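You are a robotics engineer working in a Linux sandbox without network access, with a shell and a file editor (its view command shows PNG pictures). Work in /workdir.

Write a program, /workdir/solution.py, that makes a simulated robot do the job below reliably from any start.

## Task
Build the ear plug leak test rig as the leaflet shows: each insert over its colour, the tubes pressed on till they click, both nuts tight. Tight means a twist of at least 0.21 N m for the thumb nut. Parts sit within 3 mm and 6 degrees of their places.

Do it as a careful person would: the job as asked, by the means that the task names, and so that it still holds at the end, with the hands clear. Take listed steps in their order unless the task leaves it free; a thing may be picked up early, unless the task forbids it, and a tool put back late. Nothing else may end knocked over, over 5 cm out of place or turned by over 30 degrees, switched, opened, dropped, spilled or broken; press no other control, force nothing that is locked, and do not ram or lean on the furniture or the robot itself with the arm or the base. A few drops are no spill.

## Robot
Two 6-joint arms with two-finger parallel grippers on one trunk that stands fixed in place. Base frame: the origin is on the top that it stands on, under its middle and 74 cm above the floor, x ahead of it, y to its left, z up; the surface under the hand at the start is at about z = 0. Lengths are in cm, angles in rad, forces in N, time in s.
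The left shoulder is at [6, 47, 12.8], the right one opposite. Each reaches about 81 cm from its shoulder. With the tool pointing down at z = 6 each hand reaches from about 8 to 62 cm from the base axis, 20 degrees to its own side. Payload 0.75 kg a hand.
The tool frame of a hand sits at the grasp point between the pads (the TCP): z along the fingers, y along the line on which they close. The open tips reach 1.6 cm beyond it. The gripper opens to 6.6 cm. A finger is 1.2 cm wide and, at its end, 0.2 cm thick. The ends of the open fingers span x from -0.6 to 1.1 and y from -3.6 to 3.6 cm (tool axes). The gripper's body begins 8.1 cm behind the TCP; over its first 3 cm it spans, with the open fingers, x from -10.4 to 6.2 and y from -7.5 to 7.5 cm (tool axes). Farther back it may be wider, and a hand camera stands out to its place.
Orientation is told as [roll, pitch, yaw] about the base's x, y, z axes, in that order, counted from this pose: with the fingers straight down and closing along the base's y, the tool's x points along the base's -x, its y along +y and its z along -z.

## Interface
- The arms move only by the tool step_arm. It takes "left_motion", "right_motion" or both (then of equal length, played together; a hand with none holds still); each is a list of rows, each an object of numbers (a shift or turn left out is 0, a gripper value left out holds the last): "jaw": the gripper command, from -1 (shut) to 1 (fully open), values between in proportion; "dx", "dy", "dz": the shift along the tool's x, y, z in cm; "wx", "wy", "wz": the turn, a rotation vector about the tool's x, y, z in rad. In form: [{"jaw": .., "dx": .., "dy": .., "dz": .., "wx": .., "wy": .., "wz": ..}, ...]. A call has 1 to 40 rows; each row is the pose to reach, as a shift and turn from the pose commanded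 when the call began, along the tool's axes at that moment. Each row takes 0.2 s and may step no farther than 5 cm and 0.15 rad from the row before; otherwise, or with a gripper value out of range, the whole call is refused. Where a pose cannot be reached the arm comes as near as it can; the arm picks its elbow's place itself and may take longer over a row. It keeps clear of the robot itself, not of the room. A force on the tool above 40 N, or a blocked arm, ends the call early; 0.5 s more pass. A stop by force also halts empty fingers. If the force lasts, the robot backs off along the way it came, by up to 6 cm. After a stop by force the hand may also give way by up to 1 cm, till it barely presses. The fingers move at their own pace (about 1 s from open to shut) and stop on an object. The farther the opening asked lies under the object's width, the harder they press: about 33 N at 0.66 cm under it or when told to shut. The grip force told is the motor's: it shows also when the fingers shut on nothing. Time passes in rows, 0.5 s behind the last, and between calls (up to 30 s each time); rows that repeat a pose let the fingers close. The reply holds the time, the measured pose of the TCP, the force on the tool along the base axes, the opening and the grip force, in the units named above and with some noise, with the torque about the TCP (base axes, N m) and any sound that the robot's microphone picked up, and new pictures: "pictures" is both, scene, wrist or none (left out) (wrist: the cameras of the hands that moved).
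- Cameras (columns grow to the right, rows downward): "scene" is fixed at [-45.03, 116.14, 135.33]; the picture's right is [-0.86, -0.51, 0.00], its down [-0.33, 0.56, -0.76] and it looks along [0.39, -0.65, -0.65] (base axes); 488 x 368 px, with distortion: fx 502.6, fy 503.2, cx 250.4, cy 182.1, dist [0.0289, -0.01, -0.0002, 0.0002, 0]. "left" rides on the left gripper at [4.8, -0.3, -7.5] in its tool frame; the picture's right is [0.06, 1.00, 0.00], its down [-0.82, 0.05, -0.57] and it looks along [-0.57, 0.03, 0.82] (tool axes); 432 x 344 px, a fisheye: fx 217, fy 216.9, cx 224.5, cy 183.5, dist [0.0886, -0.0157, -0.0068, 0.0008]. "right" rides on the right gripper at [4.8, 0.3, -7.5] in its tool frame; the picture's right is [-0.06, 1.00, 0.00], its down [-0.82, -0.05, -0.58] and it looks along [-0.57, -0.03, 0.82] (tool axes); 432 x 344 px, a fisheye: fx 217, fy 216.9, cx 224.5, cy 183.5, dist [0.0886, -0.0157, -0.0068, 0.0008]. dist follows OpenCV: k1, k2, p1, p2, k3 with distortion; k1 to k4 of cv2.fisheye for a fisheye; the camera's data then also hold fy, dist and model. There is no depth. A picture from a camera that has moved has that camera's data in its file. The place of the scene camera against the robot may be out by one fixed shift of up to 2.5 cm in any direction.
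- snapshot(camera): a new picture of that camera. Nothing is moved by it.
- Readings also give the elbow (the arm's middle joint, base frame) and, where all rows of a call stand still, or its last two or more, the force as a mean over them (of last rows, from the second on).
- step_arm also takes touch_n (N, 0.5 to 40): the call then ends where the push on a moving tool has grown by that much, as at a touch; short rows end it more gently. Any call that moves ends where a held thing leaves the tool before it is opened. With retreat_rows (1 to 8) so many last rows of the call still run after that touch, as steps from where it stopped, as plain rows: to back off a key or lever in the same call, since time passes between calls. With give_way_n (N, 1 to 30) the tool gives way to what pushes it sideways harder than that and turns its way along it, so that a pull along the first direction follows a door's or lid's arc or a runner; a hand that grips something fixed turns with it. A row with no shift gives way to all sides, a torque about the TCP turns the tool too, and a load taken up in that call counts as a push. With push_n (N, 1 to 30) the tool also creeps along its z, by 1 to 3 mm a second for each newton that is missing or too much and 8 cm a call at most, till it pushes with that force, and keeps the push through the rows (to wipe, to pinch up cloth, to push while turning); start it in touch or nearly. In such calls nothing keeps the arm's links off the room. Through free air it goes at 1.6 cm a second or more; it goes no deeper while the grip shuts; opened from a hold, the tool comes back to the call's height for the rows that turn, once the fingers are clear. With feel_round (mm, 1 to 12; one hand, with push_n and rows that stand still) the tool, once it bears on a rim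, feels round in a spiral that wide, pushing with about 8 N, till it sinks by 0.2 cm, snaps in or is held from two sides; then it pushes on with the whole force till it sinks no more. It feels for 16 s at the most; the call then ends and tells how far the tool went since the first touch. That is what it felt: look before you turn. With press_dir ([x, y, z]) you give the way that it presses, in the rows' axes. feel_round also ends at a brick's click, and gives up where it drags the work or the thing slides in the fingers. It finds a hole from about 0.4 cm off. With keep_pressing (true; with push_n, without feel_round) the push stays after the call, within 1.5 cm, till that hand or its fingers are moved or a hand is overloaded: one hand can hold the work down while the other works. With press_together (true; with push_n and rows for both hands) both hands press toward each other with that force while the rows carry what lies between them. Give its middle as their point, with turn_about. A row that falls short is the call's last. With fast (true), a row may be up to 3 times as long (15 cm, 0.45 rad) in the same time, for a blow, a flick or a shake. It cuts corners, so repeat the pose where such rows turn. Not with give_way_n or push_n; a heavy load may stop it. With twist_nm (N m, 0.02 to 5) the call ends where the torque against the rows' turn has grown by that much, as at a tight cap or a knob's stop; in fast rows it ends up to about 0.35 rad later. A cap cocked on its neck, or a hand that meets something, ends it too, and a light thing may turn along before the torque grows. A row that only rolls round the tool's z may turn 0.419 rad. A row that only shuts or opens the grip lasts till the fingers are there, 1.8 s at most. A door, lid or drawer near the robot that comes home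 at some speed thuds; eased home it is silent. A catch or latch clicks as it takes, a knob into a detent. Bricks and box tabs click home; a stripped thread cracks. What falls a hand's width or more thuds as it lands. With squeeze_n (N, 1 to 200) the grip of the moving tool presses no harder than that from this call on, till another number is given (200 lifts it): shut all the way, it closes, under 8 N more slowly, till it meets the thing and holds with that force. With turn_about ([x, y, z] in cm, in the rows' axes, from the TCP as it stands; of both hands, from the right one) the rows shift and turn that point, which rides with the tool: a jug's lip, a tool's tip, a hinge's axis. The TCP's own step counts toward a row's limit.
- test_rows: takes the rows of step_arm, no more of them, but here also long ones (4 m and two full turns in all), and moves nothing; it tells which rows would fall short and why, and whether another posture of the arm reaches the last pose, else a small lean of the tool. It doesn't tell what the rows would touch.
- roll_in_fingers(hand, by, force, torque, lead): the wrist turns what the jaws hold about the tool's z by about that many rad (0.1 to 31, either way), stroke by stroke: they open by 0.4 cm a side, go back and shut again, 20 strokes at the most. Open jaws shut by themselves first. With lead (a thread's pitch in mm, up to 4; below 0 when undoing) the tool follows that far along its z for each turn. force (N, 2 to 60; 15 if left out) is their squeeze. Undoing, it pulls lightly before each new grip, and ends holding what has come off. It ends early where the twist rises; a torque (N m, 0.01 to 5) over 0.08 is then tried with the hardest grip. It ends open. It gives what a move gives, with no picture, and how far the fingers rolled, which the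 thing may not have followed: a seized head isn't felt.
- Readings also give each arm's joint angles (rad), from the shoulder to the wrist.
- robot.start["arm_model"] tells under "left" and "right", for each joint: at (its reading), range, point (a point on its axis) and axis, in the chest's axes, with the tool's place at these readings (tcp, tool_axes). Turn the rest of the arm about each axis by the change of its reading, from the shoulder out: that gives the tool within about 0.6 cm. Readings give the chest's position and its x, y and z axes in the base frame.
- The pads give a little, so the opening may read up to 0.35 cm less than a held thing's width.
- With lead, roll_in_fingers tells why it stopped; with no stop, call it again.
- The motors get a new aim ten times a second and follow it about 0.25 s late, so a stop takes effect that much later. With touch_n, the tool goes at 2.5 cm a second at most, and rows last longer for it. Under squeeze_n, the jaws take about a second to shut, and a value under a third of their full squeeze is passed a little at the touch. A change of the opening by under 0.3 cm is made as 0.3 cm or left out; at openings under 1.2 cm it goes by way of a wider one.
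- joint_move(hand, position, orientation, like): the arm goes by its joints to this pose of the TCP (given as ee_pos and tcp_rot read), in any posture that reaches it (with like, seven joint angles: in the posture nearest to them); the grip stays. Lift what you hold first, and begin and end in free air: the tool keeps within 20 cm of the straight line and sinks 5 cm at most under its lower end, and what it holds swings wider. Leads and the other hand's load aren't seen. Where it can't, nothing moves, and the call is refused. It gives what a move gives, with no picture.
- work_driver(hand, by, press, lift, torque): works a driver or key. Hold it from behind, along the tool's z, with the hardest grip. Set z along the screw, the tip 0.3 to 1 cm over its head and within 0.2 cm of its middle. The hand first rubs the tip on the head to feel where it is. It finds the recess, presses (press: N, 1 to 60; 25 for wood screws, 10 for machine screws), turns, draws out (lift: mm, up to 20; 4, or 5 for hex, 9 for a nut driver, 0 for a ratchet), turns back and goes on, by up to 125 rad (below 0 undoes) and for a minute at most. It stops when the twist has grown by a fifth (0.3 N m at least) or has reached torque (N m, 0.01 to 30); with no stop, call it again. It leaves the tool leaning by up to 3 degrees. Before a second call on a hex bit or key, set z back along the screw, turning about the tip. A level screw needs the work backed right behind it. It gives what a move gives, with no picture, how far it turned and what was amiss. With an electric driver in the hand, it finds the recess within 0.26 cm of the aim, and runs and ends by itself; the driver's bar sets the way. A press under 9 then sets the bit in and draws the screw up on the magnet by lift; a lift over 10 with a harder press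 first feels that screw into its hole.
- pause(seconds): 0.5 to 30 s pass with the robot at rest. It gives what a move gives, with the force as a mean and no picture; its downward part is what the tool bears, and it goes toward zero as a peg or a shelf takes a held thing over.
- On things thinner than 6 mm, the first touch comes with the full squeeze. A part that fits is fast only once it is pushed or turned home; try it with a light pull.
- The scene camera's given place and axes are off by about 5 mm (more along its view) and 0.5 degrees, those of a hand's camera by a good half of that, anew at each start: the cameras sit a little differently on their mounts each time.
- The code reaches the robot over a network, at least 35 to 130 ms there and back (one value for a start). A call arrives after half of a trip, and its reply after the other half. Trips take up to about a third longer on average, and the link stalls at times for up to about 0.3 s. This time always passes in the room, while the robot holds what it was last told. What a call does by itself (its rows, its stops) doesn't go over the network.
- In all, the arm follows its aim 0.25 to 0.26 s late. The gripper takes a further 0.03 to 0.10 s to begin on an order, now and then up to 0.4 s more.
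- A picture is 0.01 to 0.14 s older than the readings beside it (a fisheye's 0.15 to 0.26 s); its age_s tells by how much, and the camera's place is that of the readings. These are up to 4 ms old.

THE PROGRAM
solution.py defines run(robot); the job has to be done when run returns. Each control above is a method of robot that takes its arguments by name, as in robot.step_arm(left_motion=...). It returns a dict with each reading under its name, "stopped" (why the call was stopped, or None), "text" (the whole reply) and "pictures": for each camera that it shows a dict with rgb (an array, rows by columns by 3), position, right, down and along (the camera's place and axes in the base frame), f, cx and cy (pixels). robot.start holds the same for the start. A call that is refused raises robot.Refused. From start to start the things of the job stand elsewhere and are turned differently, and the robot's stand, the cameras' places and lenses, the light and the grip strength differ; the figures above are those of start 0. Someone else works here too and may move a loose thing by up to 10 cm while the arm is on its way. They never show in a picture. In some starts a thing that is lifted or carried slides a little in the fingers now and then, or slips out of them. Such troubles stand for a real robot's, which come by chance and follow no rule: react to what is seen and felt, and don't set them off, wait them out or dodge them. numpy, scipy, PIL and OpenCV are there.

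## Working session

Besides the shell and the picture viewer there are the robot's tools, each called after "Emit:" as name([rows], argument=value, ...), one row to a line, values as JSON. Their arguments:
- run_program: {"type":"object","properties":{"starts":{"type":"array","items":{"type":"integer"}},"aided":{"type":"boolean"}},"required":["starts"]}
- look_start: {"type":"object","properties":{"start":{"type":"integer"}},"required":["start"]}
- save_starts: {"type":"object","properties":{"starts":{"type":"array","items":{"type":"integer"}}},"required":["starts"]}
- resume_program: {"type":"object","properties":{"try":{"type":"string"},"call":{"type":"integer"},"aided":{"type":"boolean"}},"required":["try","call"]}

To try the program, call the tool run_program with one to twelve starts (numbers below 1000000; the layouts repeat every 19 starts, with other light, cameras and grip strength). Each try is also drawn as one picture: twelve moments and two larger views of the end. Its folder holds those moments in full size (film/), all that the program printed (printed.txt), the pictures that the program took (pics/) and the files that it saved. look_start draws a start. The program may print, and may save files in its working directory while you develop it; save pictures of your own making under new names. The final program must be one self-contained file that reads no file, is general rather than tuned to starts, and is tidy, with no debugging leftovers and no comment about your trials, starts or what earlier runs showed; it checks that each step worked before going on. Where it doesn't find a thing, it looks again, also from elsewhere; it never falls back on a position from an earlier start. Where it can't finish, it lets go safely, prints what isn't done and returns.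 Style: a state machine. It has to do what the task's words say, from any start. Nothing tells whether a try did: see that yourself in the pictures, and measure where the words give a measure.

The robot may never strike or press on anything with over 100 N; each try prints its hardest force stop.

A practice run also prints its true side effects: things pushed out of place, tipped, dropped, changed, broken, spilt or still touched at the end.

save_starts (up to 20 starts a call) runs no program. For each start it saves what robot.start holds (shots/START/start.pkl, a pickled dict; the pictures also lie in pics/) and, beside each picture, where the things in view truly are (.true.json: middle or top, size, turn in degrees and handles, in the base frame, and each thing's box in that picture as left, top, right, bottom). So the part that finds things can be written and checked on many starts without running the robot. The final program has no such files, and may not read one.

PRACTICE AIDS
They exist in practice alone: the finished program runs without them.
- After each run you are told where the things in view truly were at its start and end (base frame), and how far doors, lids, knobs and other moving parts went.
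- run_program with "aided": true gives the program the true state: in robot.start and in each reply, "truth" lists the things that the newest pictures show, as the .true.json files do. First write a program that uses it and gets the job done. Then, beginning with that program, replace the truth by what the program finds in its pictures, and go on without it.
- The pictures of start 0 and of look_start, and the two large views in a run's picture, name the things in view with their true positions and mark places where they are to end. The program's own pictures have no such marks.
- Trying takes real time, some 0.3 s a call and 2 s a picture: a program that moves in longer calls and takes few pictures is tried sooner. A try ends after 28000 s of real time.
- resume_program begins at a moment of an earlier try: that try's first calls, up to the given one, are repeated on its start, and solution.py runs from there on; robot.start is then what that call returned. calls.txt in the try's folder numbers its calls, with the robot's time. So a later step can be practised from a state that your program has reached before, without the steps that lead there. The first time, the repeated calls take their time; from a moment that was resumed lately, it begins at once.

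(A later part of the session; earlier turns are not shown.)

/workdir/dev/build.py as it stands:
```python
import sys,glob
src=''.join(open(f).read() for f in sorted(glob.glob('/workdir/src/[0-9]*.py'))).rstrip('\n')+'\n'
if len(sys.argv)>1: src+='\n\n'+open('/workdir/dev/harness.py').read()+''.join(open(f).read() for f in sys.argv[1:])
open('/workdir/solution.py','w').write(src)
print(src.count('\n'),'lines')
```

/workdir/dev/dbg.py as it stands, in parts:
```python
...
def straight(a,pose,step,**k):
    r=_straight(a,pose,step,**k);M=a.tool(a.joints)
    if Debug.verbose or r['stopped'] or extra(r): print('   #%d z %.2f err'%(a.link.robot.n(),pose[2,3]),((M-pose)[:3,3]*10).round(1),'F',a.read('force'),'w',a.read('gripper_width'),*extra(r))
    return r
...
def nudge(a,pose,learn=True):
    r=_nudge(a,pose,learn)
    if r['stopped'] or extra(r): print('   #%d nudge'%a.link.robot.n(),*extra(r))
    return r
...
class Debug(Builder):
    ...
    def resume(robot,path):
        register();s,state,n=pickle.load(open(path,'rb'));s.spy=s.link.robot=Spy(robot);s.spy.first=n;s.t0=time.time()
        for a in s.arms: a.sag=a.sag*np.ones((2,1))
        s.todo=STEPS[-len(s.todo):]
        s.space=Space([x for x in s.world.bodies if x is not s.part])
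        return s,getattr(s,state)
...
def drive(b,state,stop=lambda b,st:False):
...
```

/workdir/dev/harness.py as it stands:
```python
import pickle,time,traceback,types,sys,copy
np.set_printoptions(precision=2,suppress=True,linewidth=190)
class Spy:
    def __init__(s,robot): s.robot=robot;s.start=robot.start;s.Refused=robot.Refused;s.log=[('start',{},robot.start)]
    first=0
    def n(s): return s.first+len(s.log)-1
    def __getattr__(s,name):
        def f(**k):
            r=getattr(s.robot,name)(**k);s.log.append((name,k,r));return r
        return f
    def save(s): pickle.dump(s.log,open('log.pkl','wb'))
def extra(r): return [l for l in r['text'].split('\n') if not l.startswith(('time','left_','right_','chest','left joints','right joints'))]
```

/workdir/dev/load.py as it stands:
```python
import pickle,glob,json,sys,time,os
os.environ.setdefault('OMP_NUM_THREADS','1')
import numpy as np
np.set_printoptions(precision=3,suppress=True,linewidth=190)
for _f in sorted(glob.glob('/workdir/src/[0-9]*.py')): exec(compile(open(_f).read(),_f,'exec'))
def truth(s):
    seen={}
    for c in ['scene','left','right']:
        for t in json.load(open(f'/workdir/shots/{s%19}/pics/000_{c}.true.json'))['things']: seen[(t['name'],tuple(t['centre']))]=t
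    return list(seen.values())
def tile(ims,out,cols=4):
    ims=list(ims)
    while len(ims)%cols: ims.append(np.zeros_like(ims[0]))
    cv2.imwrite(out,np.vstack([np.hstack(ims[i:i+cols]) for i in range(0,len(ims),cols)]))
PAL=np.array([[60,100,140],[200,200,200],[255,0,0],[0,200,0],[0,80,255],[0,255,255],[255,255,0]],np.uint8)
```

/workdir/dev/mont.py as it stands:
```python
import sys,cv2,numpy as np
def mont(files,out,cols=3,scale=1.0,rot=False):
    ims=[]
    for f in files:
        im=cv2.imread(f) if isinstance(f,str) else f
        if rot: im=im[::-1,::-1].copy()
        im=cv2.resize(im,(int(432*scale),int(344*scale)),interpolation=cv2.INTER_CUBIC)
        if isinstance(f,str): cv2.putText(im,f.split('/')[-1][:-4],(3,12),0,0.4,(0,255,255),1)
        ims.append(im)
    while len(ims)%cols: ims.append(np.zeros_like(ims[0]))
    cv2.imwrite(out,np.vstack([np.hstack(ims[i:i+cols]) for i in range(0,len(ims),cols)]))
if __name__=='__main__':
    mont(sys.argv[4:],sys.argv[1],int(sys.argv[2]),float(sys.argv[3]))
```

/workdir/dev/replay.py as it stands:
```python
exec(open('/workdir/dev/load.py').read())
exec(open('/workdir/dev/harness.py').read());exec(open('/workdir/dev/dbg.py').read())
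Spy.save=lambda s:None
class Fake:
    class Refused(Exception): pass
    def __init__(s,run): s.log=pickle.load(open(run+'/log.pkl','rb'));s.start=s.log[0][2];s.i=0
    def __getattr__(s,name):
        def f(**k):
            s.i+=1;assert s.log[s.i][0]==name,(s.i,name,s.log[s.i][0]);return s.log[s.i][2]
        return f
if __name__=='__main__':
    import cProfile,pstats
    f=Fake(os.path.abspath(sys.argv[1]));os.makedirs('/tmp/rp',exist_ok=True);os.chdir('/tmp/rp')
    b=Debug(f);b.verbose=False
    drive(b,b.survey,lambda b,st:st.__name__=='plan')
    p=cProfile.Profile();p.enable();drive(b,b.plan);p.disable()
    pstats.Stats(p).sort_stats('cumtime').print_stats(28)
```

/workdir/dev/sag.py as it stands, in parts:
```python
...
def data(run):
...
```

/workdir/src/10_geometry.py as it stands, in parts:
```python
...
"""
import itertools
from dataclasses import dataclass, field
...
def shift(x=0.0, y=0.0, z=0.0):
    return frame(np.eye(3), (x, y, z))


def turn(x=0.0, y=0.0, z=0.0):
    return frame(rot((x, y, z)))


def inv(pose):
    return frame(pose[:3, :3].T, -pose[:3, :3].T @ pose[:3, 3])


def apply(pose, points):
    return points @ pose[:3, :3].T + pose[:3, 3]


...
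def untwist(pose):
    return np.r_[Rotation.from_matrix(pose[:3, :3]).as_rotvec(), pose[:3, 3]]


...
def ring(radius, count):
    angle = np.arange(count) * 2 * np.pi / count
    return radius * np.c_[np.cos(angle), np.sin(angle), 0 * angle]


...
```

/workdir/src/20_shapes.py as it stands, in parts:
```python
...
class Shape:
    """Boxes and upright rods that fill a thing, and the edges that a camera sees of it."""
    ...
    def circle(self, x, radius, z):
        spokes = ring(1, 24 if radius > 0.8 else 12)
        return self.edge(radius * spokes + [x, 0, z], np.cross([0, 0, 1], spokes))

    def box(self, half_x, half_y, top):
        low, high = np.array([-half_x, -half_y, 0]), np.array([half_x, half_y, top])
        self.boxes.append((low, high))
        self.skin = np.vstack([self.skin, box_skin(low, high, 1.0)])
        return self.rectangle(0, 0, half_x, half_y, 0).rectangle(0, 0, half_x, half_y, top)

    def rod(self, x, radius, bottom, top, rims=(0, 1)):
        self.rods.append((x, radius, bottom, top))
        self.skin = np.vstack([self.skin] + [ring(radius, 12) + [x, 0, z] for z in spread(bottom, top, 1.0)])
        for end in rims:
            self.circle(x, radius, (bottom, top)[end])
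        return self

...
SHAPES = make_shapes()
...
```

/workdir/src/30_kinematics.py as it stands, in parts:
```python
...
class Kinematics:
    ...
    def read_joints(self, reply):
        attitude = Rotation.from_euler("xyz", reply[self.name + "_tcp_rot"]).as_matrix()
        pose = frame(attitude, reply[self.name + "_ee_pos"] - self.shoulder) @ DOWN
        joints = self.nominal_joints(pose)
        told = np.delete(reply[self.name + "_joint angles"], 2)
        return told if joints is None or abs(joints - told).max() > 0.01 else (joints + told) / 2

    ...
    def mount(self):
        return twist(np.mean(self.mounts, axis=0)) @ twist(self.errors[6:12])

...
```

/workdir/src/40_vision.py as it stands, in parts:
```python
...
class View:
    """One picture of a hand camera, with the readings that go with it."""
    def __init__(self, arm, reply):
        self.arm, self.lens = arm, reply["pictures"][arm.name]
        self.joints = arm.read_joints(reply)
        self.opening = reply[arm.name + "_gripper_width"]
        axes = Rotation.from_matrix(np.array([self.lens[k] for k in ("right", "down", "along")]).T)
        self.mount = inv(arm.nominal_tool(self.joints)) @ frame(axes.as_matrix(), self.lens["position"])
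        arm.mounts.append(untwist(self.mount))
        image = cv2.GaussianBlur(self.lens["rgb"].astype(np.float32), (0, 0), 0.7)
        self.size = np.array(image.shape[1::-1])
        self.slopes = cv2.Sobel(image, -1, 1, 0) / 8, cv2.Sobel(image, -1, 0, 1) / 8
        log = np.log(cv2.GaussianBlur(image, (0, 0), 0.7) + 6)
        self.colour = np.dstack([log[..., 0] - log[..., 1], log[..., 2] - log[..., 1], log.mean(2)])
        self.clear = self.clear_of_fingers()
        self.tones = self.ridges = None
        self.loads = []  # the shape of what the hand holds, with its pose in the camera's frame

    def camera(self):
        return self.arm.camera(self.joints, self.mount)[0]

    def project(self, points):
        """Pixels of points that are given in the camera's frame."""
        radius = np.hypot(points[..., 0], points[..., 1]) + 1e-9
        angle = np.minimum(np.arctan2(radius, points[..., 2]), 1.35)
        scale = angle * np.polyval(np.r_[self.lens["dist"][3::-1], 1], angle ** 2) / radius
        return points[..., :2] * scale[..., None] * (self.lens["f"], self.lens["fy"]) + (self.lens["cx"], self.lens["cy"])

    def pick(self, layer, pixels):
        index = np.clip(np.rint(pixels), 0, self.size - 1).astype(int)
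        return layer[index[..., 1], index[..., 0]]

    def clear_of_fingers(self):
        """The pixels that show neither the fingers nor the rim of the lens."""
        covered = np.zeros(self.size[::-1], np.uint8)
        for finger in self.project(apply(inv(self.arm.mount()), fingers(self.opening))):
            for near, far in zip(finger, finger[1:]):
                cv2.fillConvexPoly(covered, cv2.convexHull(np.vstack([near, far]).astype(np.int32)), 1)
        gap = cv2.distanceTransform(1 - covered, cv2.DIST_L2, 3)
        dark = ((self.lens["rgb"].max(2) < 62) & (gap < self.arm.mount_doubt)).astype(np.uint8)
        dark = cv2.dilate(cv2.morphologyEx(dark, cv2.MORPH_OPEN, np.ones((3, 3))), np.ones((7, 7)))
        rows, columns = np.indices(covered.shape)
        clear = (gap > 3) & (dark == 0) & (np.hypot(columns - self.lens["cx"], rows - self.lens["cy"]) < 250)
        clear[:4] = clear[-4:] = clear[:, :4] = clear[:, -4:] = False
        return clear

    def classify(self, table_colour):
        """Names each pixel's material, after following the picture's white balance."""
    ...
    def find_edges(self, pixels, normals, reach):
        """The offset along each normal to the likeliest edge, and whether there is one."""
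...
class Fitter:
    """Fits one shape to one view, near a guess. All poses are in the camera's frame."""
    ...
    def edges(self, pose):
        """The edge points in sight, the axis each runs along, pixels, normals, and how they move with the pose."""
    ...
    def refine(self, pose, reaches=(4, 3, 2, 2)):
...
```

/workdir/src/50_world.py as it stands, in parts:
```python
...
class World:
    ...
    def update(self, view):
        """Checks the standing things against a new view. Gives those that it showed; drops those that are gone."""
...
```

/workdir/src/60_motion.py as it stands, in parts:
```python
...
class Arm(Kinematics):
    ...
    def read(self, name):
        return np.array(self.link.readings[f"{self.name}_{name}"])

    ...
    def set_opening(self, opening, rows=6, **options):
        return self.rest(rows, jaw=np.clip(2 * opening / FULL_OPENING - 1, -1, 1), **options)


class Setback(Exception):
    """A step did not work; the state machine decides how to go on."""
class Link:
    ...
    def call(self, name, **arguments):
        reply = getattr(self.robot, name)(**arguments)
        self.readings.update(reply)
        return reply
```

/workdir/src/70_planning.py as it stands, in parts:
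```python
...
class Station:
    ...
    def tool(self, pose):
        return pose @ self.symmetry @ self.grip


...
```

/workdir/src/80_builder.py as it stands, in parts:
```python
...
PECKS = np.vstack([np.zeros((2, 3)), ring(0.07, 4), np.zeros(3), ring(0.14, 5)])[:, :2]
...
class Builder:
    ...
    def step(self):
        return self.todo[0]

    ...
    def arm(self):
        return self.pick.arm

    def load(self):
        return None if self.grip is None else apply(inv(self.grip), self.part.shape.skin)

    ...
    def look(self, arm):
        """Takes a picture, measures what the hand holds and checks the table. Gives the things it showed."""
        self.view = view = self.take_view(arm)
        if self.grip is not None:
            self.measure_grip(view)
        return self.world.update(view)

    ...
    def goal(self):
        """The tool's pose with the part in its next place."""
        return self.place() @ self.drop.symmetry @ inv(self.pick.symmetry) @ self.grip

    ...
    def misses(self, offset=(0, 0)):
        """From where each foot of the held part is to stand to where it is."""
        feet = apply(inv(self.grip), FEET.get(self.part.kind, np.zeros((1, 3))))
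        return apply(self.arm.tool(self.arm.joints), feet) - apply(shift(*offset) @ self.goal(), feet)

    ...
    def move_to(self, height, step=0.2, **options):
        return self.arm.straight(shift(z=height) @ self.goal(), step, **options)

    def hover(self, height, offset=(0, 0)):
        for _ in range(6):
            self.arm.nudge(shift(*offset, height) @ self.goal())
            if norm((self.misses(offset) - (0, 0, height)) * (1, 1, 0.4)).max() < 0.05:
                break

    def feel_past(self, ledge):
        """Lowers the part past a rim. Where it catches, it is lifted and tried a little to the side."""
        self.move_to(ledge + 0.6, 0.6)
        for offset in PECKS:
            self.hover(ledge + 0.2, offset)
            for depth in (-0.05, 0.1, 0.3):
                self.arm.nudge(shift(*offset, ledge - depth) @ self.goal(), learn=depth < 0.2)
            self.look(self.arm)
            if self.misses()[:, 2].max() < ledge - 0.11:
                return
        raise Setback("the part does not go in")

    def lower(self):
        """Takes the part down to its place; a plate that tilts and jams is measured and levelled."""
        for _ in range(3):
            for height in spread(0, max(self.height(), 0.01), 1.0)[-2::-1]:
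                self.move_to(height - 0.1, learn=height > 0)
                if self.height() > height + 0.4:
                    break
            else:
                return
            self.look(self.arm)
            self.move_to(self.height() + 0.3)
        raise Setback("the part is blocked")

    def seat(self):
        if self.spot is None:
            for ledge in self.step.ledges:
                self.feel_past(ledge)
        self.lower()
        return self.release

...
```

```bash
cd /workdir && python - <<'EOF'
p='src/80_builder.py';s=open(p).read()
a=s.index('    def feel_past(self');b=s.index('    def lower(self):')
s=s[:a]+'''    def peck(self, ledge, attempt):
        """Comes straight down on a rim from just above it; a little to the side on later attempts."""
        offset = PECKS[attempt]
        self.hover(ledge + 0.2, offset)
        for depth in (-0.05, 0.1, 0.3):
            self.arm.nudge(shift(*offset, ledge - depth) @ self.goal(), learn=depth < 0.2)

    def tip_in(self, ledge, attempt):
        """Dips one side of a plate's holes past the step on the posts, slides up to them and levels it."""
        side, along, place = (-1) ** attempt, (0, 0.06, -0.06)[attempt // 2 % 3], self.place()
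        for roll, across, depth in ((0.035, -0.08, -0.2), (0.035, -0.08, 0.15), (0.03, 0.12, 0.25), (0, 0.05, 0.35)):
            pose = place @ shift(along, side * across, ledge - depth) @ turn(x=side * roll) @ inv(place) @ self.goal()
            self.arm.straight(pose, 0.1 if across < 0 else 0.03, learn=depth < 0)

    def feel_past(self, ledge, way):
        """Lowers the part past a rim that may catch it."""
        self.move_to(ledge + 0.6, 0.6)
        for attempt in range(len(PECKS)):
            way(ledge, attempt)
            self.look(self.arm)
            if self.misses()[:, 2].max() < ledge - 0.11:
                return
        raise Setback("the part does not go in")

'''+s[b:]
s=s.replace('''            for ledge in self.step.ledges:
                self.feel_past(ledge)
''','''            for ledge, way in zip(self.step.ledges, (self.peck, self.tip_in)):
                self.feel_past(ledge, way)
''')
open(p,'w').write(s)
EOF
cat > dev/e4.py <<'EOF'
def run(robot):
    b,st=Debug.resume(robot,'/workdir/runs/012_start19/state076.pkl');Debug.verbose=False
    drive(b,st,lambda b,st:b.step.kind=='tube' and st.__name__=='seat')
EOF
python dev/build.py dev/dbg.py dev/e4.py
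```

```text
1463 lines
```

Emit:
resume_program(try="012_start19", call=76)

```text
start 19: the program ran to its end; ended at 542 s after 123 calls; force stops 0; side effects: leak green is still touched; picture: runs/020_start19/film.png
truly, at the start (base frame, cm): leak rig base middle [32.3, -1.0, 9.5], turned -80.0 degrees; drip tray middle [17.8, 3.5, 1.3], turned -78.0 degrees; deck plate middle [35.0, 16.0, 0.5], turned 0.0 degrees; canal insert middle [6.1, -7.5, 2.2], turned -169.0 degrees; canal insert middle [27.0, -17.4, 2.2], turned -14.0 degrees; canal insert middle [36.4, 26.8, 2.2], turned -58.0 degrees; clamp bar middle [41.6, -35.2, 0.6], turned 74.0 degrees; water tube middle [45.5, 7.4, 1.5], turned 37.0 degrees; water tube middle [45.1, -2.0, 1.5], turned -97.0 degrees; water tube middle [17.5, -37.2, 1.5], turned 165.0 degrees; thumb nut middle [29.2, 24.5, 0.8], turned 117.0 degrees; thumb nut middle [12.8, 17.3, 0.8], turned -146.0 degrees; teal swim shirt middle [33.3, 62.0, 3.0], its own corners (two of the hem, then the upper outer ends) [[25.6, 64.1, 0.2], [32.2, 59.1, 0.5], [32.1, 53.4, 0.1], [27.8, 70.9, 0.1]], the middle of its top edge [43.2, 59.5, 0.9], 18% lying open
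truly, at the end (base frame, cm): leak rig base middle [32.3, -1.0, 9.5], turned -80.0 degrees; drip tray middle [32.2, -1.1, 2.9], turned -80.0 degrees; deck plate middle [32.3, -1.0, 6.1], turned 100.0 degrees; canal insert middle [31.8, 3.8, 8.3], turned 124.0 degrees; canal insert middle [32.3, -0.9, 7.8], turned -3.0 degrees; canal insert middle [33.2, -6.2, 11.4], turned -100.0 degrees; clamp bar middle [41.6, -35.2, 0.6], turned 74.0 degrees; water tube middle [45.5, 7.4, 1.5], turned 37.0 degrees; water tube middle [45.1, -2.0, 1.5], turned -97.0 degrees; water tube middle [17.5, -37.2, 1.5], turned 165.0 degrees; thumb nut middle [12.8, 17.3, 0.8], turned -146.0 degrees; leak rig leaflet middle [60.4, -4.0, 13.3], turned -90.0 degrees
#76 t244/1 seat deck at x = 0.0
   #87 look ltti grip d [-0.2  2.1  0.1 -0.2  0.  -0.1] miss [[-0.12, -0.05, 13.38], [-0.13, 0.08, 12.67]] Fz -2.6
   #97 look lti miss [[-0.02, 0.34, 13.05], [-0.39, 0.28, 13.05]] Fz -4.8
   #103 look lti miss [[0.6, -0.02, 11.09], [0.56, -0.03, 11.19]] Fz -0.1
   #108 look ltti miss [[0.29, -0.11, 11.02], [-0.13, -0.18, 11.05]] Fz -2.4
   #113 look ltti miss [[0.46, -0.52, 10.75], [0.74, -0.46, 10.65]] Fz 2.4
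#124 t361/101 release deck at x = 0.0
   #127 look bltii
#127 t370/107 plan blue insert
    right [ 6.18 -7.61  2.32] cost 1.3 3.0 tilt -40 h 5.5 3.5 
#127 t370/109 approach blue insert
   #131 look in
#131 t390/119 grasp blue insert
   #139 look n grip d [ 0.4  0.6 -0.1 -0.4 -1.6  1.8]
#139 t408/130 carry blue insert
   #141 look tn miss [[-0.68, -0.31, 3.58]] Fz -0.9
   #143 look tn miss [[0.0, 0.95, 3.54]] Fz -0.6
#143 t418/139 seat blue insert
   #154 look tn grip d [-0.5 -0.8  0.   0.2 -0.2 -0.4] miss [[-0.07, -0.82, 0.61]] Fz -2.1
#155 t433/152 release blue insert
   #158 look tn
#158 t439/157 plan orange insert
    right [ 27.2  -17.43   2.32] cost 0.8 2.6 tilt -12 h 5.5 3.5 
#158 t439/159 approach orange insert
   #161 look bi
#161 t450/165 grasp orange insert
   #169 look b grip d [ 0.1 -0.2 -0.  -0.3  0.3  0.8]
#169 t468/174 carry orange insert
   #171 look bltt
   #173 look btti miss [[0.93, -1.13, 3.32]] Fz 1.7
#173 t480/184 seat orange insert
   #181 look btti miss [[-0.21, 0.0, 0.65]] Fz 0.0
#182 t492/194 release orange insert
   #185 look btti
#185 t498/199 plan green insert
    left [36.43 26.77  2.32] cost 0.7 2.8 tilt -12 h 5.5 3.5 
#185 t498/201 approach green insert
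   #189 look bltin
#189 t516/209 grasp green insert
   #197 look bn grip d [10.8 10.1 -0.1 -2.7  3.1  0.5]
#197 t535/219 carry green insert
Traceback (most recent call last):
  File "solution.py", line 1457, in drive
    st=state;state=state()
                   ~~~~~^^
  File "solution.py", line 1304, in carry
    self.look(arm)
    ~~~~~~~~~^^^^^
  File "solution.py", line 1445, in look
    try: shown=super().look(arm)
               ~~~~~~~~~~~~^^^^^
  File "solution.py", line 1194, in look
    self.measure_grip(view)
    ~~~~~~~~~~~~~~~~~^^^^^^
  File "solution.py", line 1203, in measure_grip
    raise Setback("the part does not show in the hand")
<run_path>.Setback: the part does not show in the hand
```

```bash
cd /workdir && python dev/mont.py dev/m.png 4 1.1 runs/020_start19/v{127,131,139,143,154,158,161,181,185,189,197,199}.jpg
```

```text
(no output)
```

View /workdir/dev/m.png

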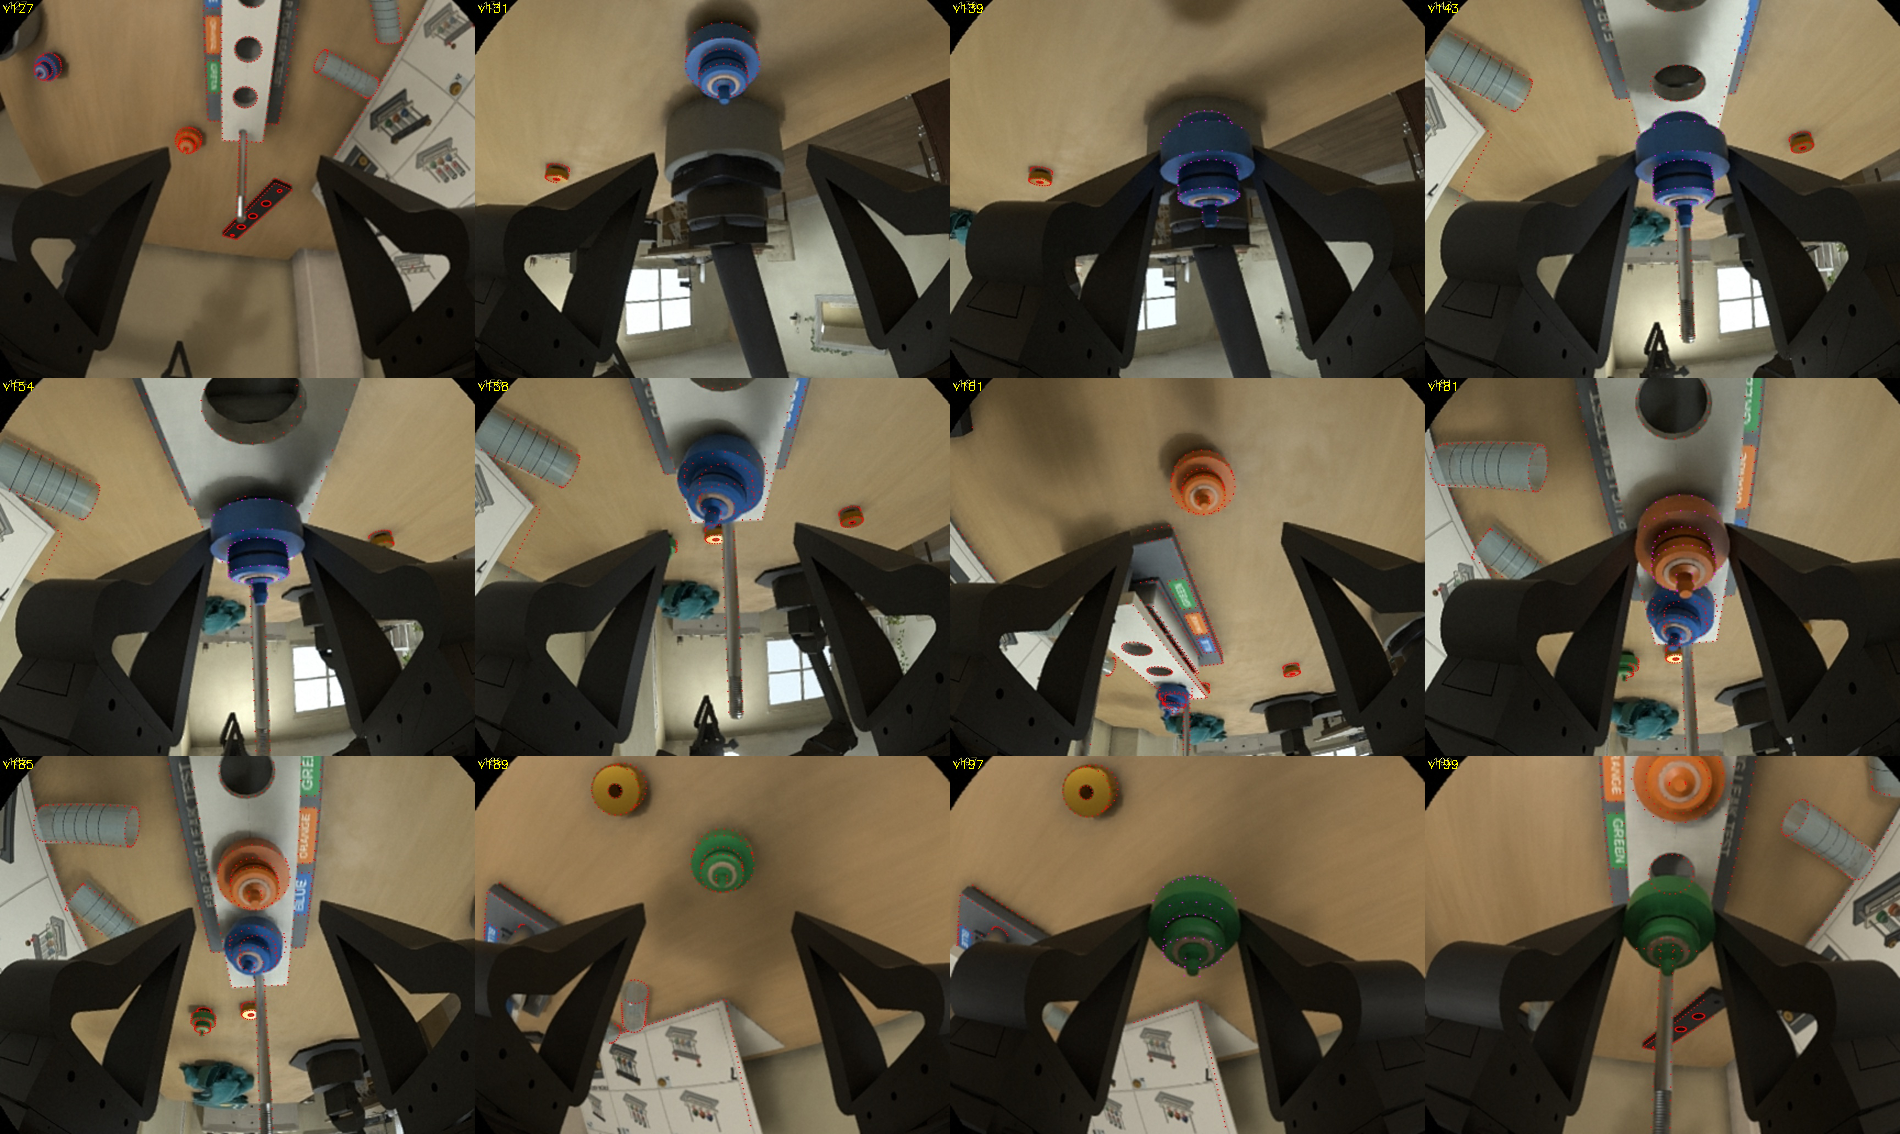

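```bash
cd /workdir && python - <<'EOF'
exec(open('/workdir/dev/load.py').read())
log=pickle.load(open('runs/020_start19/log.pkl','rb'))
for n in range(153,159):
    name,k,r=log[n-76];print(n,name,r['right_ee_pos'],r['right_tcp_rot'],r['right_force'],r['right_gripper_width'],len(k.get('right_motion',[])))
ims=[]
for n,h in((139,'right'),(154,'right'),(169,'right'),(181,'right'),(197,'left'),(199,'left')):
    im=log[n-76][2]['pictures'][h]['rgb'][70:230,155:315,::-1];im=(255*(im/255.)**0.7).astype(np.uint8);ims.append(cv2.resize(im,None,fx=3.5,fy=3.5,interpolation=cv2.INTER_CUBIC))
tile(ims,'dev/m.png',3)
EOF
```

```text
153 joint_move [31.46, 3.42, 8.65] [-0.017, -0.658, 1.8] [1.5, 0.5, 2.0] 3.65 0
154 step_arm [31.38, 3.39, 8.62] [-0.017, -0.658, 1.806] [-1.7, -1.0, -2.1] 3.65 5
155 step_arm [31.44, 3.52, 8.12] [-0.01, -0.681, 1.803] [0.8, 1.1, 5.2] 3.65 7
156 step_arm [31.52, 3.41, 8.01] [-0.007, -0.679, 1.798] [0.9, 1.1, -0.2] 5.43 6
157 step_arm [31.41, 3.48, 11.31] [-0.008, -0.674, 1.793] [-1.5, 0.2, -3.9] 5.43 11
158 step_arm [31.33, 3.52, 11.39] [-0.016, -0.679, 1.808] [3.3, 4.8, 1.1] 5.43 5
```

View /workdir/dev/m.png

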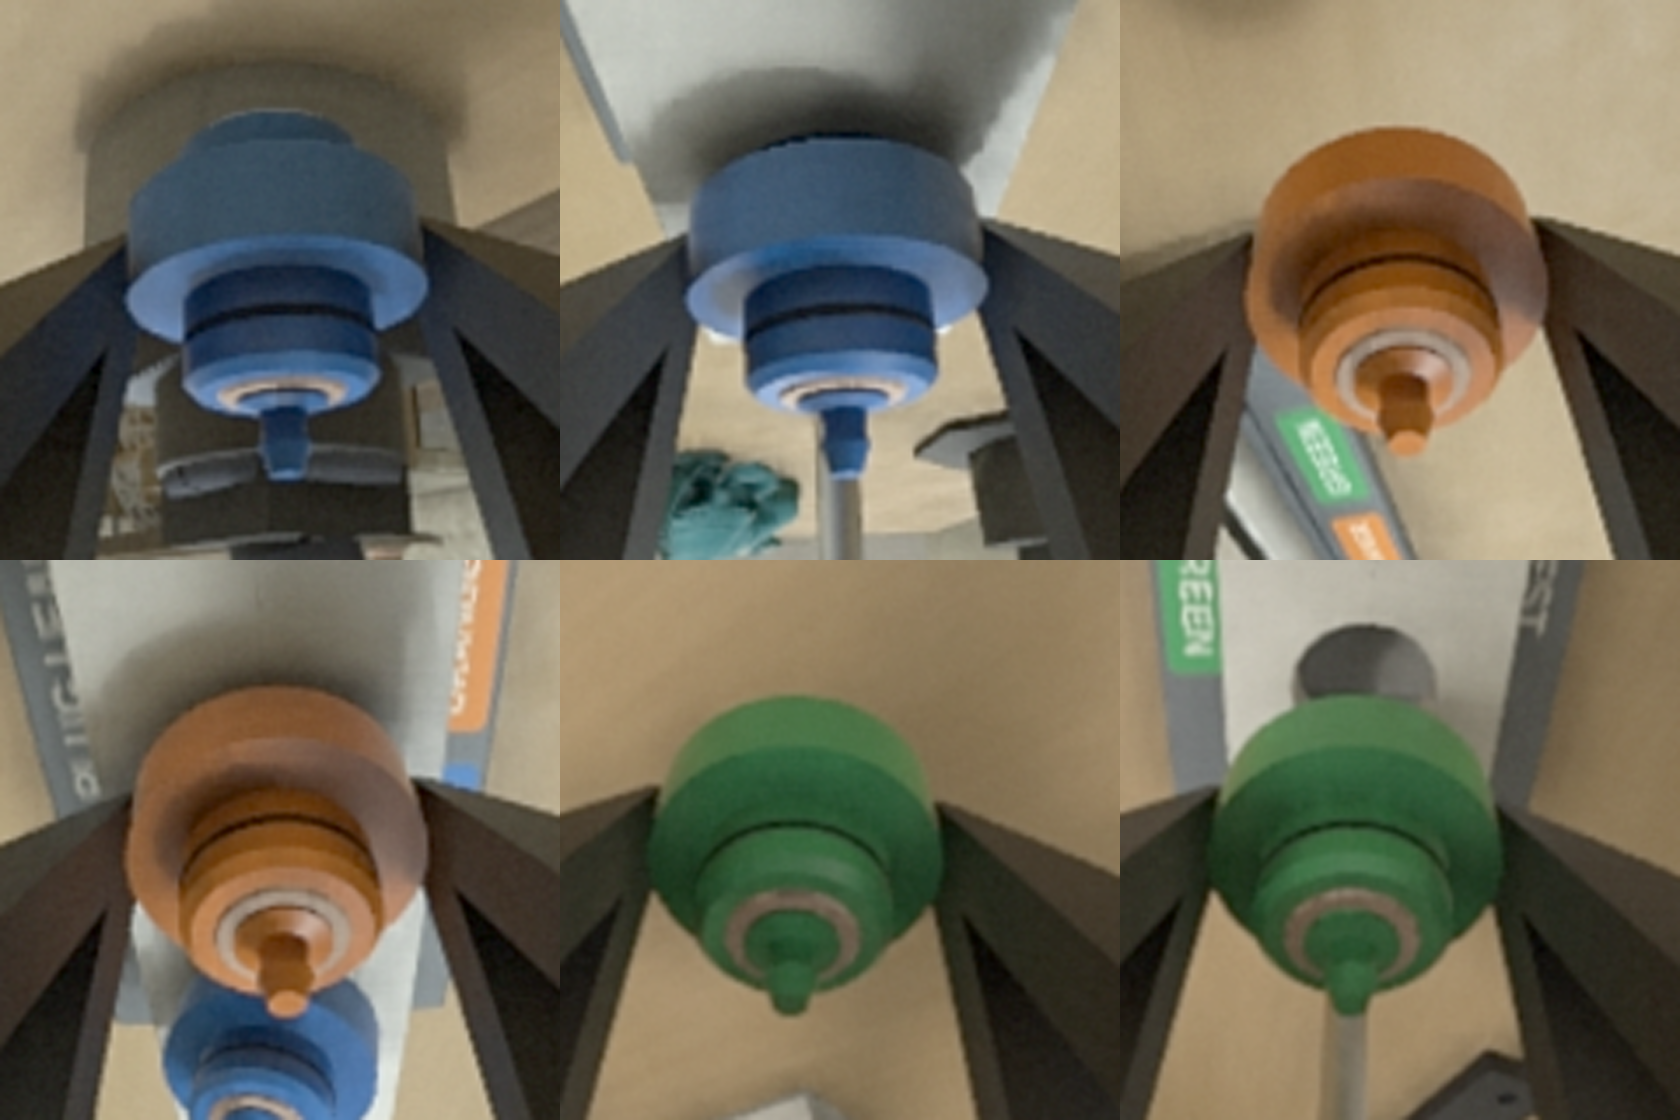

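```bash
cd /workdir && cat > dev/e4.py <<'EOF'
def run(robot):
    b,st=Debug.resume(robot,'/workdir/runs/020_start19/state155.pkl');a=b.arm
    ims=[]
    def snap():
        r=b.link.call('snapshot',camera='right');im=r['pictures']['right']['rgb'][40:230,135:335,::-1];im=(255*(im/255.)**0.7).astype(np.uint8);ims.append(cv2.resize(im,None,fx=2.2,fy=2.2,interpolation=cv2.INTER_CUBIC))
    snap();G=b.goal();a.aim=a.joints;a.set_opening(5.4);snap()
    for h in (1,3.5): a.straight(shift(z=h)@G,0.8);snap()
    cv2.imwrite('m.png',np.hstack(ims))
EOF
python dev/build.py dev/dbg.py dev/e4.py
```

```text
1468 lines
```

Emit:
resume_program(try="020_start19", call=155)

```text
start 19: the program ran to its end; ended at 441 s after 7 calls; force stops 0; side effects: none; picture: runs/021_start19/film.png
truly, at the start (base frame, cm): leak rig base middle [32.3, -1.0, 9.5], turned -80.0 degrees; drip tray middle [17.8, 3.5, 1.3], turned -78.0 degrees; deck plate middle [35.0, 16.0, 0.5], turned 0.0 degrees; canal insert middle [6.1, -7.5, 2.2], turned -169.0 degrees; canal insert middle [27.0, -17.4, 2.2], turned -14.0 degrees; canal insert middle [36.4, 26.8, 2.2], turned -58.0 degrees; clamp bar middle [41.6, -35.2, 0.6], turned 74.0 degrees; water tube middle [45.5, 7.4, 1.5], turned 37.0 degrees; water tube middle [45.1, -2.0, 1.5], turned -97.0 degrees; water tube middle [17.5, -37.2, 1.5], turned 165.0 degrees; thumb nut middle [29.2, 24.5, 0.8], turned 117.0 degrees; thumb nut middle [12.8, 17.3, 0.8], turned -146.0 degrees; teal swim shirt middle [33.3, 62.0, 3.0], its own corners (two of the hem, then the upper outer ends) [[25.6, 64.1, 0.2], [32.2, 59.1, 0.5], [32.1, 53.4, 0.1], [27.8, 70.9, 0.1]], the middle of its top edge [43.2, 59.5, 0.9], 18% lying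 open
truly, at the end (base frame, cm): leak rig base middle [32.3, -1.0, 9.5], turned -80.0 degrees; drip tray middle [32.2, -1.1, 2.9], turned -80.0 degrees; deck plate middle [32.3, -0.9, 6.1], turned 100.0 degrees; canal insert middle [31.4, 4.2, 7.8], turned 164.0 degrees; canal insert middle [27.0, -17.4, 2.2], turned -14.0 degrees; canal insert middle [36.4, 26.8, 2.2], turned -58.0 degrees; clamp bar middle [41.6, -35.2, 0.6], turned 74.0 degrees; water tube middle [45.5, 7.4, 1.5], turned 37.0 degrees; water tube middle [45.1, -2.0, 1.5], turned -97.0 degrees; water tube middle [17.5, -37.2, 1.5], turned 165.0 degrees; thumb nut middle [29.2, 24.5, 0.8], turned 117.0 degrees; thumb nut middle [12.8, 17.3, 0.8], turned -146.0 degrees; leak rig leaflet middle [60.4, -4.0, 13.3], turned -90.0 degrees; teal swim shirt middle [33.3, 62.0, 3.0], its own corners (two of the hem, then the upper outer ends) [[25.6, 64.1, 0.2], [32.2, 59.1, 0.5], [32.1, 53.4, 0.1], [27.8, 70.9, 0.1]], the middle of its top edge [43.2, 59.5, 0.9], 18% lying open
   #159 z 9.50 err [-0.6 -0.1 -0.8] F [ 0.3 -0.6 -4. ] w 5.43
   #161 z 12.00 err [ 0.9 -0.6 -0.9] F [-0.5 -1.1 -5.3] w 5.43
```

View /workdir/runs/021_start19/m.png

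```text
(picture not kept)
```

```bash
cd /workdir && cat >> dev/replay.py <<'EOF'
EOF
cat > dev/st.py <<'EOF'
exec(open('/workdir/dev/replay.py').read().split("if __name__")[0])
import types
_m=types.ModuleType('<run_path>');_m.__dict__.update(globals());sys.modules['<run_path>']=_m
_logs={}
def state(run,n):
    return pickle.load(open(f'/workdir/runs/{run}/state{n:03d}.pkl','rb'))[0]
def logof(run):
    if run not in _logs:
        L=pickle.load(open(f'/workdir/runs/{run}/log.pkl','rb'));first=min(int(f[-7:-4]) for f in glob.glob(f'/workdir/runs/{run}/state*.pkl'));_logs[run]={first+i:x for i,x in enumerate(L)}
    return _logs[run]
def viewof(b,run,n):
    r=logof(run)[n][2];arm=[a for a in b.arms if a.name in r['pictures']][0];v=View(arm,r);v.classify(b.table_colour);return v
def draw(v,items,box=None,k=3,gamma=0.7):
    o=cv2.resize((255*(v.lens['rgb'][...,::-1]/255.)**gamma).astype(np.uint8),None,fx=k,fy=k,interpolation=cv2.INTER_CUBIC)
    for s,p in items:
        f=Fitter(v,s,'grey',p,p,np.ones(6));_,_,px,nm,_=f.edges(p)
        if not len(px): continue
        off,fd=v.find_edges(px,nm,2)
        for u,a,b_ in zip(px,off,fd): cv2.circle(o,tuple((((u+.5)*k-.5)*16).astype(int)),22,(0,255,255) if b_ and abs(a)<1 else (255,0,255),-1,cv2.LINE_AA,4)
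    return o if box is None else o[box[1]*k:box[3]*k,box[0]*k:box[2]*k]
EOF
cat > dev/t8.py <<'EOF'
exec(open('/workdir/dev/st.py').read())
R='020_start19';data=[]
for sn,ns,tone in((139,(139,141,143),'blue'),(169,(169,171,173),'orange'),(189,(197,199),'green')):
    b=state(R,sn)
    for n in ns:
        v=viewof(b,R,n);g=b.pick.grip;data.append([v,tone,inv(v.arm.mount())@inv(g),inv(v.arm.mount())@shift(z=1.0),(0.008,0.1,0.008,0.3,0.05,0.3)])
for n,tone in((131,'blue'),(161,'orange'),(189,'green')):
    b=state(R,n);v=viewof(b,R,n);C=inv(v.camera());data.append([v,tone,C@b.part.pose,C@b.part.pose,(0.005,0.005,0.01,0.3,0.3,0.05)])
def shape(P):
    s=Shape().rod(0,P[0],0,P[1],rims=(0,)).rod(0,P[2],P[1],P[3]).rod(0,P[4],P[3],P[5],rims=(1,)).rod(0,P[6],P[5],P[7],rims=(1,)).rod(0,P[8],P[7],4.4,rims=())
    return s.circle(0,P[4]+0.01,P[9]).circle(0,P[4]+0.01,P[10]).circle(0,P[11],P[7]).circle(0,P[12],P[7])
P=np.array([1.14,1.0,1.89,2.2,1.2,3.15,1.05,3.3,0.27,2.62,2.8,0.57,0.78])
poses=[Fitter(v,SHAPES['insert'],t,g,ax,sg).run(True).pose for v,t,g,ax,sg in data]
def score(P):
    s=shape(P);tot=0
    for (v,t,g,ax,sg),p in zip(data,poses):
        _,_,px,nm,_=Fitter(v,s,t,g,ax,sg).edges(p);off,fd=v.find_edges(px,nm,3);tot+=np.mean(fd*np.exp(-off**2/0.8))
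    return tot/len(data)
for it in range(4):
    poses=[Fitter(v,shape(P),t,g,ax,sg).refine(p,(3,2,2)).pose for (v,t,g,ax,sg),p in zip(data,poses)]
    for i in range(len(P)):
        if i in(2,3): continue
        c=[P+np.eye(len(P))[i]*d for d in(0,-.02,.02,-.05,.05,-.09,.09)];P=c[np.argmax([score(x) for x in c])]
    print(P,score(P))
ims=[]
for (v,t,g,ax,sg),p in zip(data,poses):
    f=Fitter(v,shape(P),t,g,ax,sg).run(True);print(t,f.count,'%.2f %.2f %.2f'%(f.matched,f.weakest,f.coloured),untwist(inv(ax)@f.pose@inv(g)@ax)*np.r_[[57.3]*3,[10]*3])
    c=v.project(apply(f.pose,np.array([0,0,2.2]))).astype(int);c=np.maximum(c,65);ims.append(draw(v,[(shape(P),f.pose)],(c[0]-65,c[1]-65,c[0]+65,c[1]+65),4))
tile([ims[i] for i in(0,3,6,8,9,10)],'dev/m.png',3)
EOF
python dev/t8.py
```

```text
[1.14 0.98 1.89 2.2  1.2  3.17 1.03 3.32 0.27 2.6  2.78 0.55 0.8 ] 0.6461053210167145
[1.12 0.96 1.89 2.2  1.2  3.17 1.03 3.32 0.29 2.6  2.78 0.55 0.8 ] 0.6775201659066856
[1.12 0.96 1.89 2.2  1.2  3.17 1.03 3.34 0.29 2.6  2.78 0.55 0.8 ] 0.6796446003279751
[1.12 0.96 1.89 2.2  1.2  3.17 1.05 3.34 0.29 2.6  2.78 0.55 0.8 ] 0.6959214567544174
blue 124 0.69 0.62 0.92 [ 0.04  4.04 -0.03 -0.9   0.44 -1.82]
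blue 128 0.73 0.64 0.84 [-0.06  1.6   0.06 -0.85  0.45 -2.8 ]
blue 128 0.72 0.64 0.83 [-0.02  2.02  0.02 -0.89  0.46 -2.45]
orange 122 0.86 0.80 0.72 [ 0.07  0.43 -0.    0.07  0.59 -2.91]
orange 123 0.89 0.81 0.65 [ 0.16  0.2  -0.02  0.12  0.56 -3.1 ]
orange 123 0.90 0.84 0.69 [ 0.18  0.42 -0.03  0.17  0.59 -3.12]
green 101 0.86 0.75 0.87 [ 0.03  0.36 -0.   -0.19  0.28 -2.4 ]
green 100 0.84 0.67 0.87 [-0.14  0.39  0.03 -0.13  0.3  -2.54]
blue 139 0.88 0.85 0.85 [-0.08 -0.11 -0.    0.27 -0.05  1.81]
orange 148 0.74 0.66 0.61 [-0.13  0.05 -0.   -0.27 -0.14  0.61]
green 148 0.70 0.55 0.85 [ 0.05 -0.01 -0.    0.25  0.29  0.28]
```

View /workdir/dev/m.png

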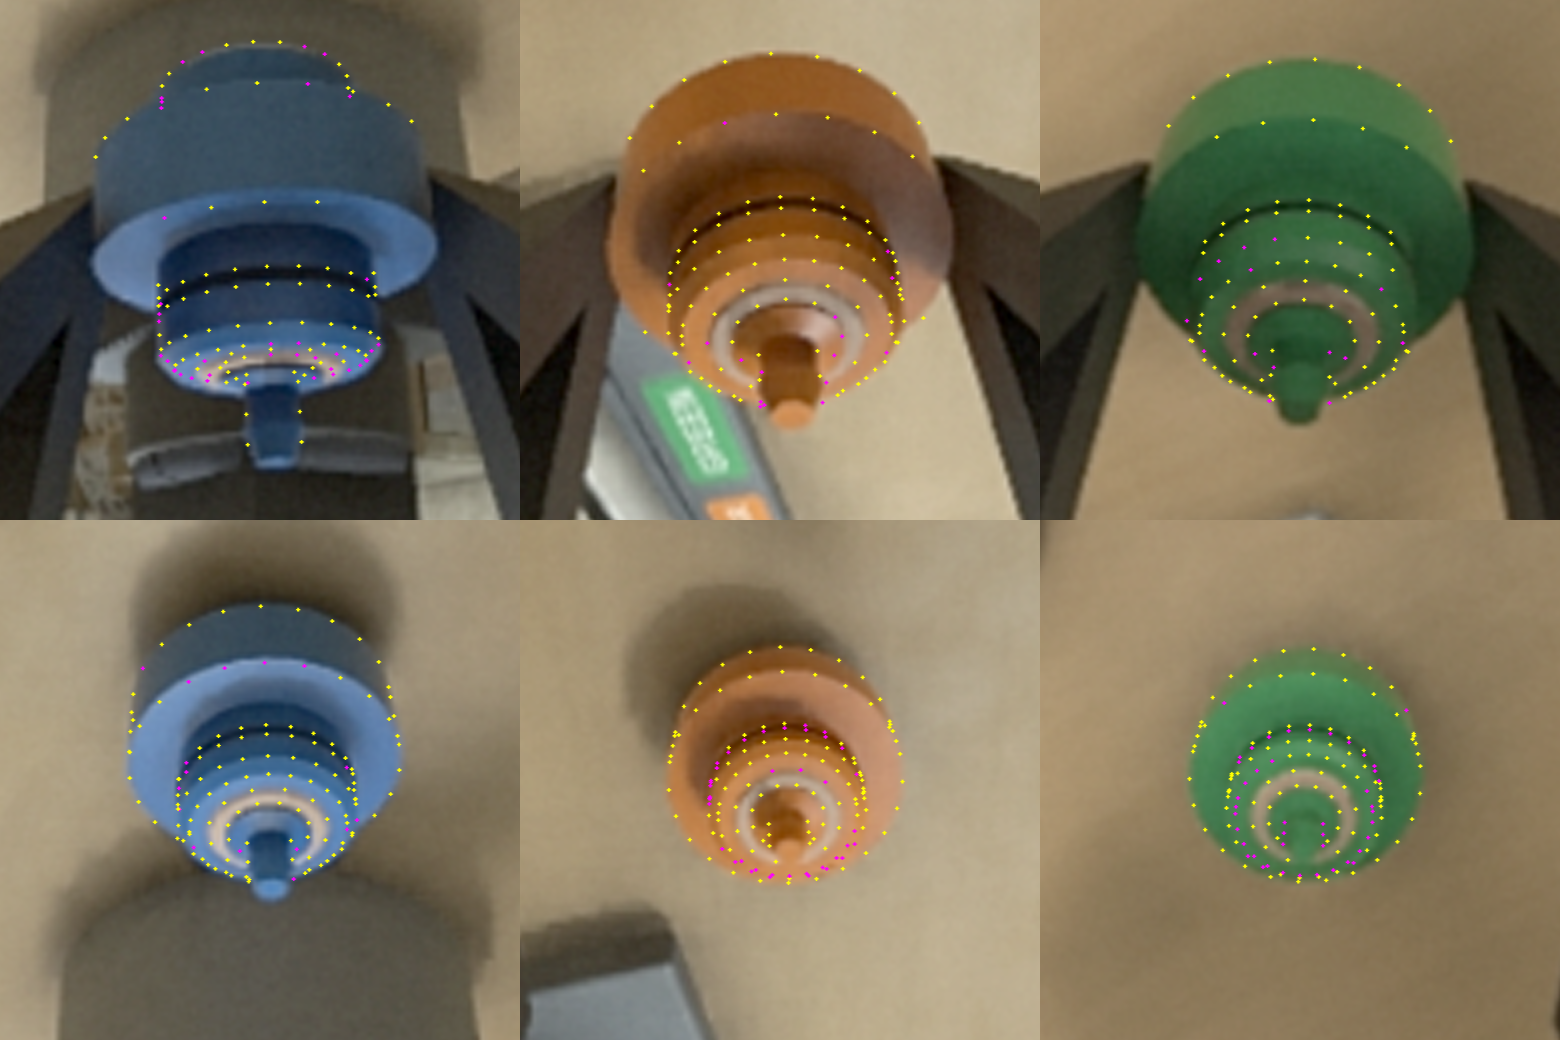

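```bash
cd /workdir && python - <<'EOF'
p='src/40_vision.py';s=open(p).read()
s=s.replace('''        self.clear = self.clear_of_fingers()
''','''        rows, columns = np.indices(image.shape[:2])
        self.field = np.pad(np.hypot(columns - self.lens["cx"], rows - self.lens["cy"])[4:-4, 4:-4] < 250, 4)
        self.clear = self.clear_of_fingers()
''')
s=s.replace('''        rows, columns = np.indices(covered.shape)
        clear = (gap > 3) & (dark == 0) & (np.hypot(columns - self.lens["cx"], rows - self.lens["cy"]) < 250)
        clear[:4] = clear[-4:] = clear[:, :4] = clear[:, -4:] = False
        return clear
''','''        return self.field & (gap > 3) & (dark == 0)

    def between_fingers(self):
        """The view of a held part, which the fingers never cover."""
        view = copy.copy(self)
        view.clear, view.ridges = self.field, None
        return view
''')
open(p,'w').write(s)
p='src/10_geometry.py';s=open(p).read()
s=s.replace("import itertools","import copy\nimport itertools");open(p,'w').write(s)
p='src/20_shapes.py';s=open(p).read()
s=s.replace("spokes = ring(1, 24 if radius > 0.8 else 12)","spokes = ring(1, int(10 + 14 * radius))")
open(p,'w').write(s)
p='dev/t8.py';s=open(p).read()
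s=s.replace("v=viewof(b,R,n);g=b.pick.grip;","v=viewof(b,R,n).between_fingers();b0=state(R,{139:131,169:161,189:189}[sn]);g=inv(b0.pick.symmetry)@inv(b0.part.pose)@b0.arm.tool(b0.arm.read_joints(logof(R)[{139:137,169:167,189:195}[sn]][2]));print(untwist(inv(b.pick.grip)@g));")
s=s.replace(".rod(0,P[6],P[5],P[7],rims=(1,)).rod(0,P[8],P[7],4.4,rims=())",".rod(0,P[8],P[7],4.4,rims=())").replace(".circle(0,P[11],P[7])","")
s=s.replace("if i in(2,3): continue","if i in(3,6,11): continue")
open(p,'w').write(s)
EOF
python dev/t8.py
```

```text
[-0.01  0.   -0.    0.03  0.09  0.09]
[-0.01  0.   -0.    0.03  0.09  0.09]
[-0.01  0.   -0.    0.03  0.09  0.09]
[ 0.   -0.    0.   -0.04 -0.03  0.12]
[ 0.   -0.    0.   -0.04 -0.03  0.12]
[ 0.   -0.    0.   -0.04 -0.03  0.12]
[-0.    0.    0.   -0.   -0.03  0.09]
[-0.    0.    0.   -0.   -0.03  0.09]
[1.09 1.   1.89 2.2  1.2  3.2  1.05 3.39 0.29 2.62 2.82 0.57 0.78] 0.7067160385413587
[1.09 1.   1.89 2.2  1.2  3.22 1.05 3.41 0.27 2.64 2.82 0.57 0.78] 0.7382460322559261
[1.09 1.   1.89 2.2  1.2  3.24 1.05 3.43 0.27 2.64 2.84 0.57 0.76] 0.7452825276708961
[1.07 1.   1.89 2.2  1.2  3.24 1.05 3.45 0.27 2.66 2.84 0.57 0.76] 0.757187103322725
blue 146 0.82 0.80 0.90 [-0.04 -0.19  0.05 -0.13  1.39 -2.15]
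blue 146 0.84 0.80 0.87 [-0.03  0.22  0.04 -0.19  1.45 -1.76]
blue 146 0.82 0.76 0.86 [-0.04  0.3   0.05 -0.17  1.48 -1.68]
orange 129 0.95 0.85 0.71 [ 0.16  0.32 -0.03 -0.25  0.24 -1.15]
orange 129 0.95 0.90 0.62 [ 0.18  0.2  -0.03 -0.24  0.23 -1.25]
orange 129 0.95 0.92 0.66 [ 0.1   0.33 -0.01 -0.17  0.27 -1.31]
green 129 0.81 0.75 0.89 [-0.05  0.04  0.01 -0.2   0.09 -0.78]
green 129 0.84 0.70 0.89 [-0.12  0.15  0.03 -0.12  0.08 -0.9 ]
blue 135 0.92 0.89 0.84 [-0.01 -0.02 -0.    0.46 -0.24  1.46]
orange 142 0.78 0.75 0.68 [ 0.   -0.01 -0.   -0.21 -0.25  0.72]
green 143 0.83 0.65 0.88 [-0.15 -0.21 -0.    0.1   0.39  0.16]
```

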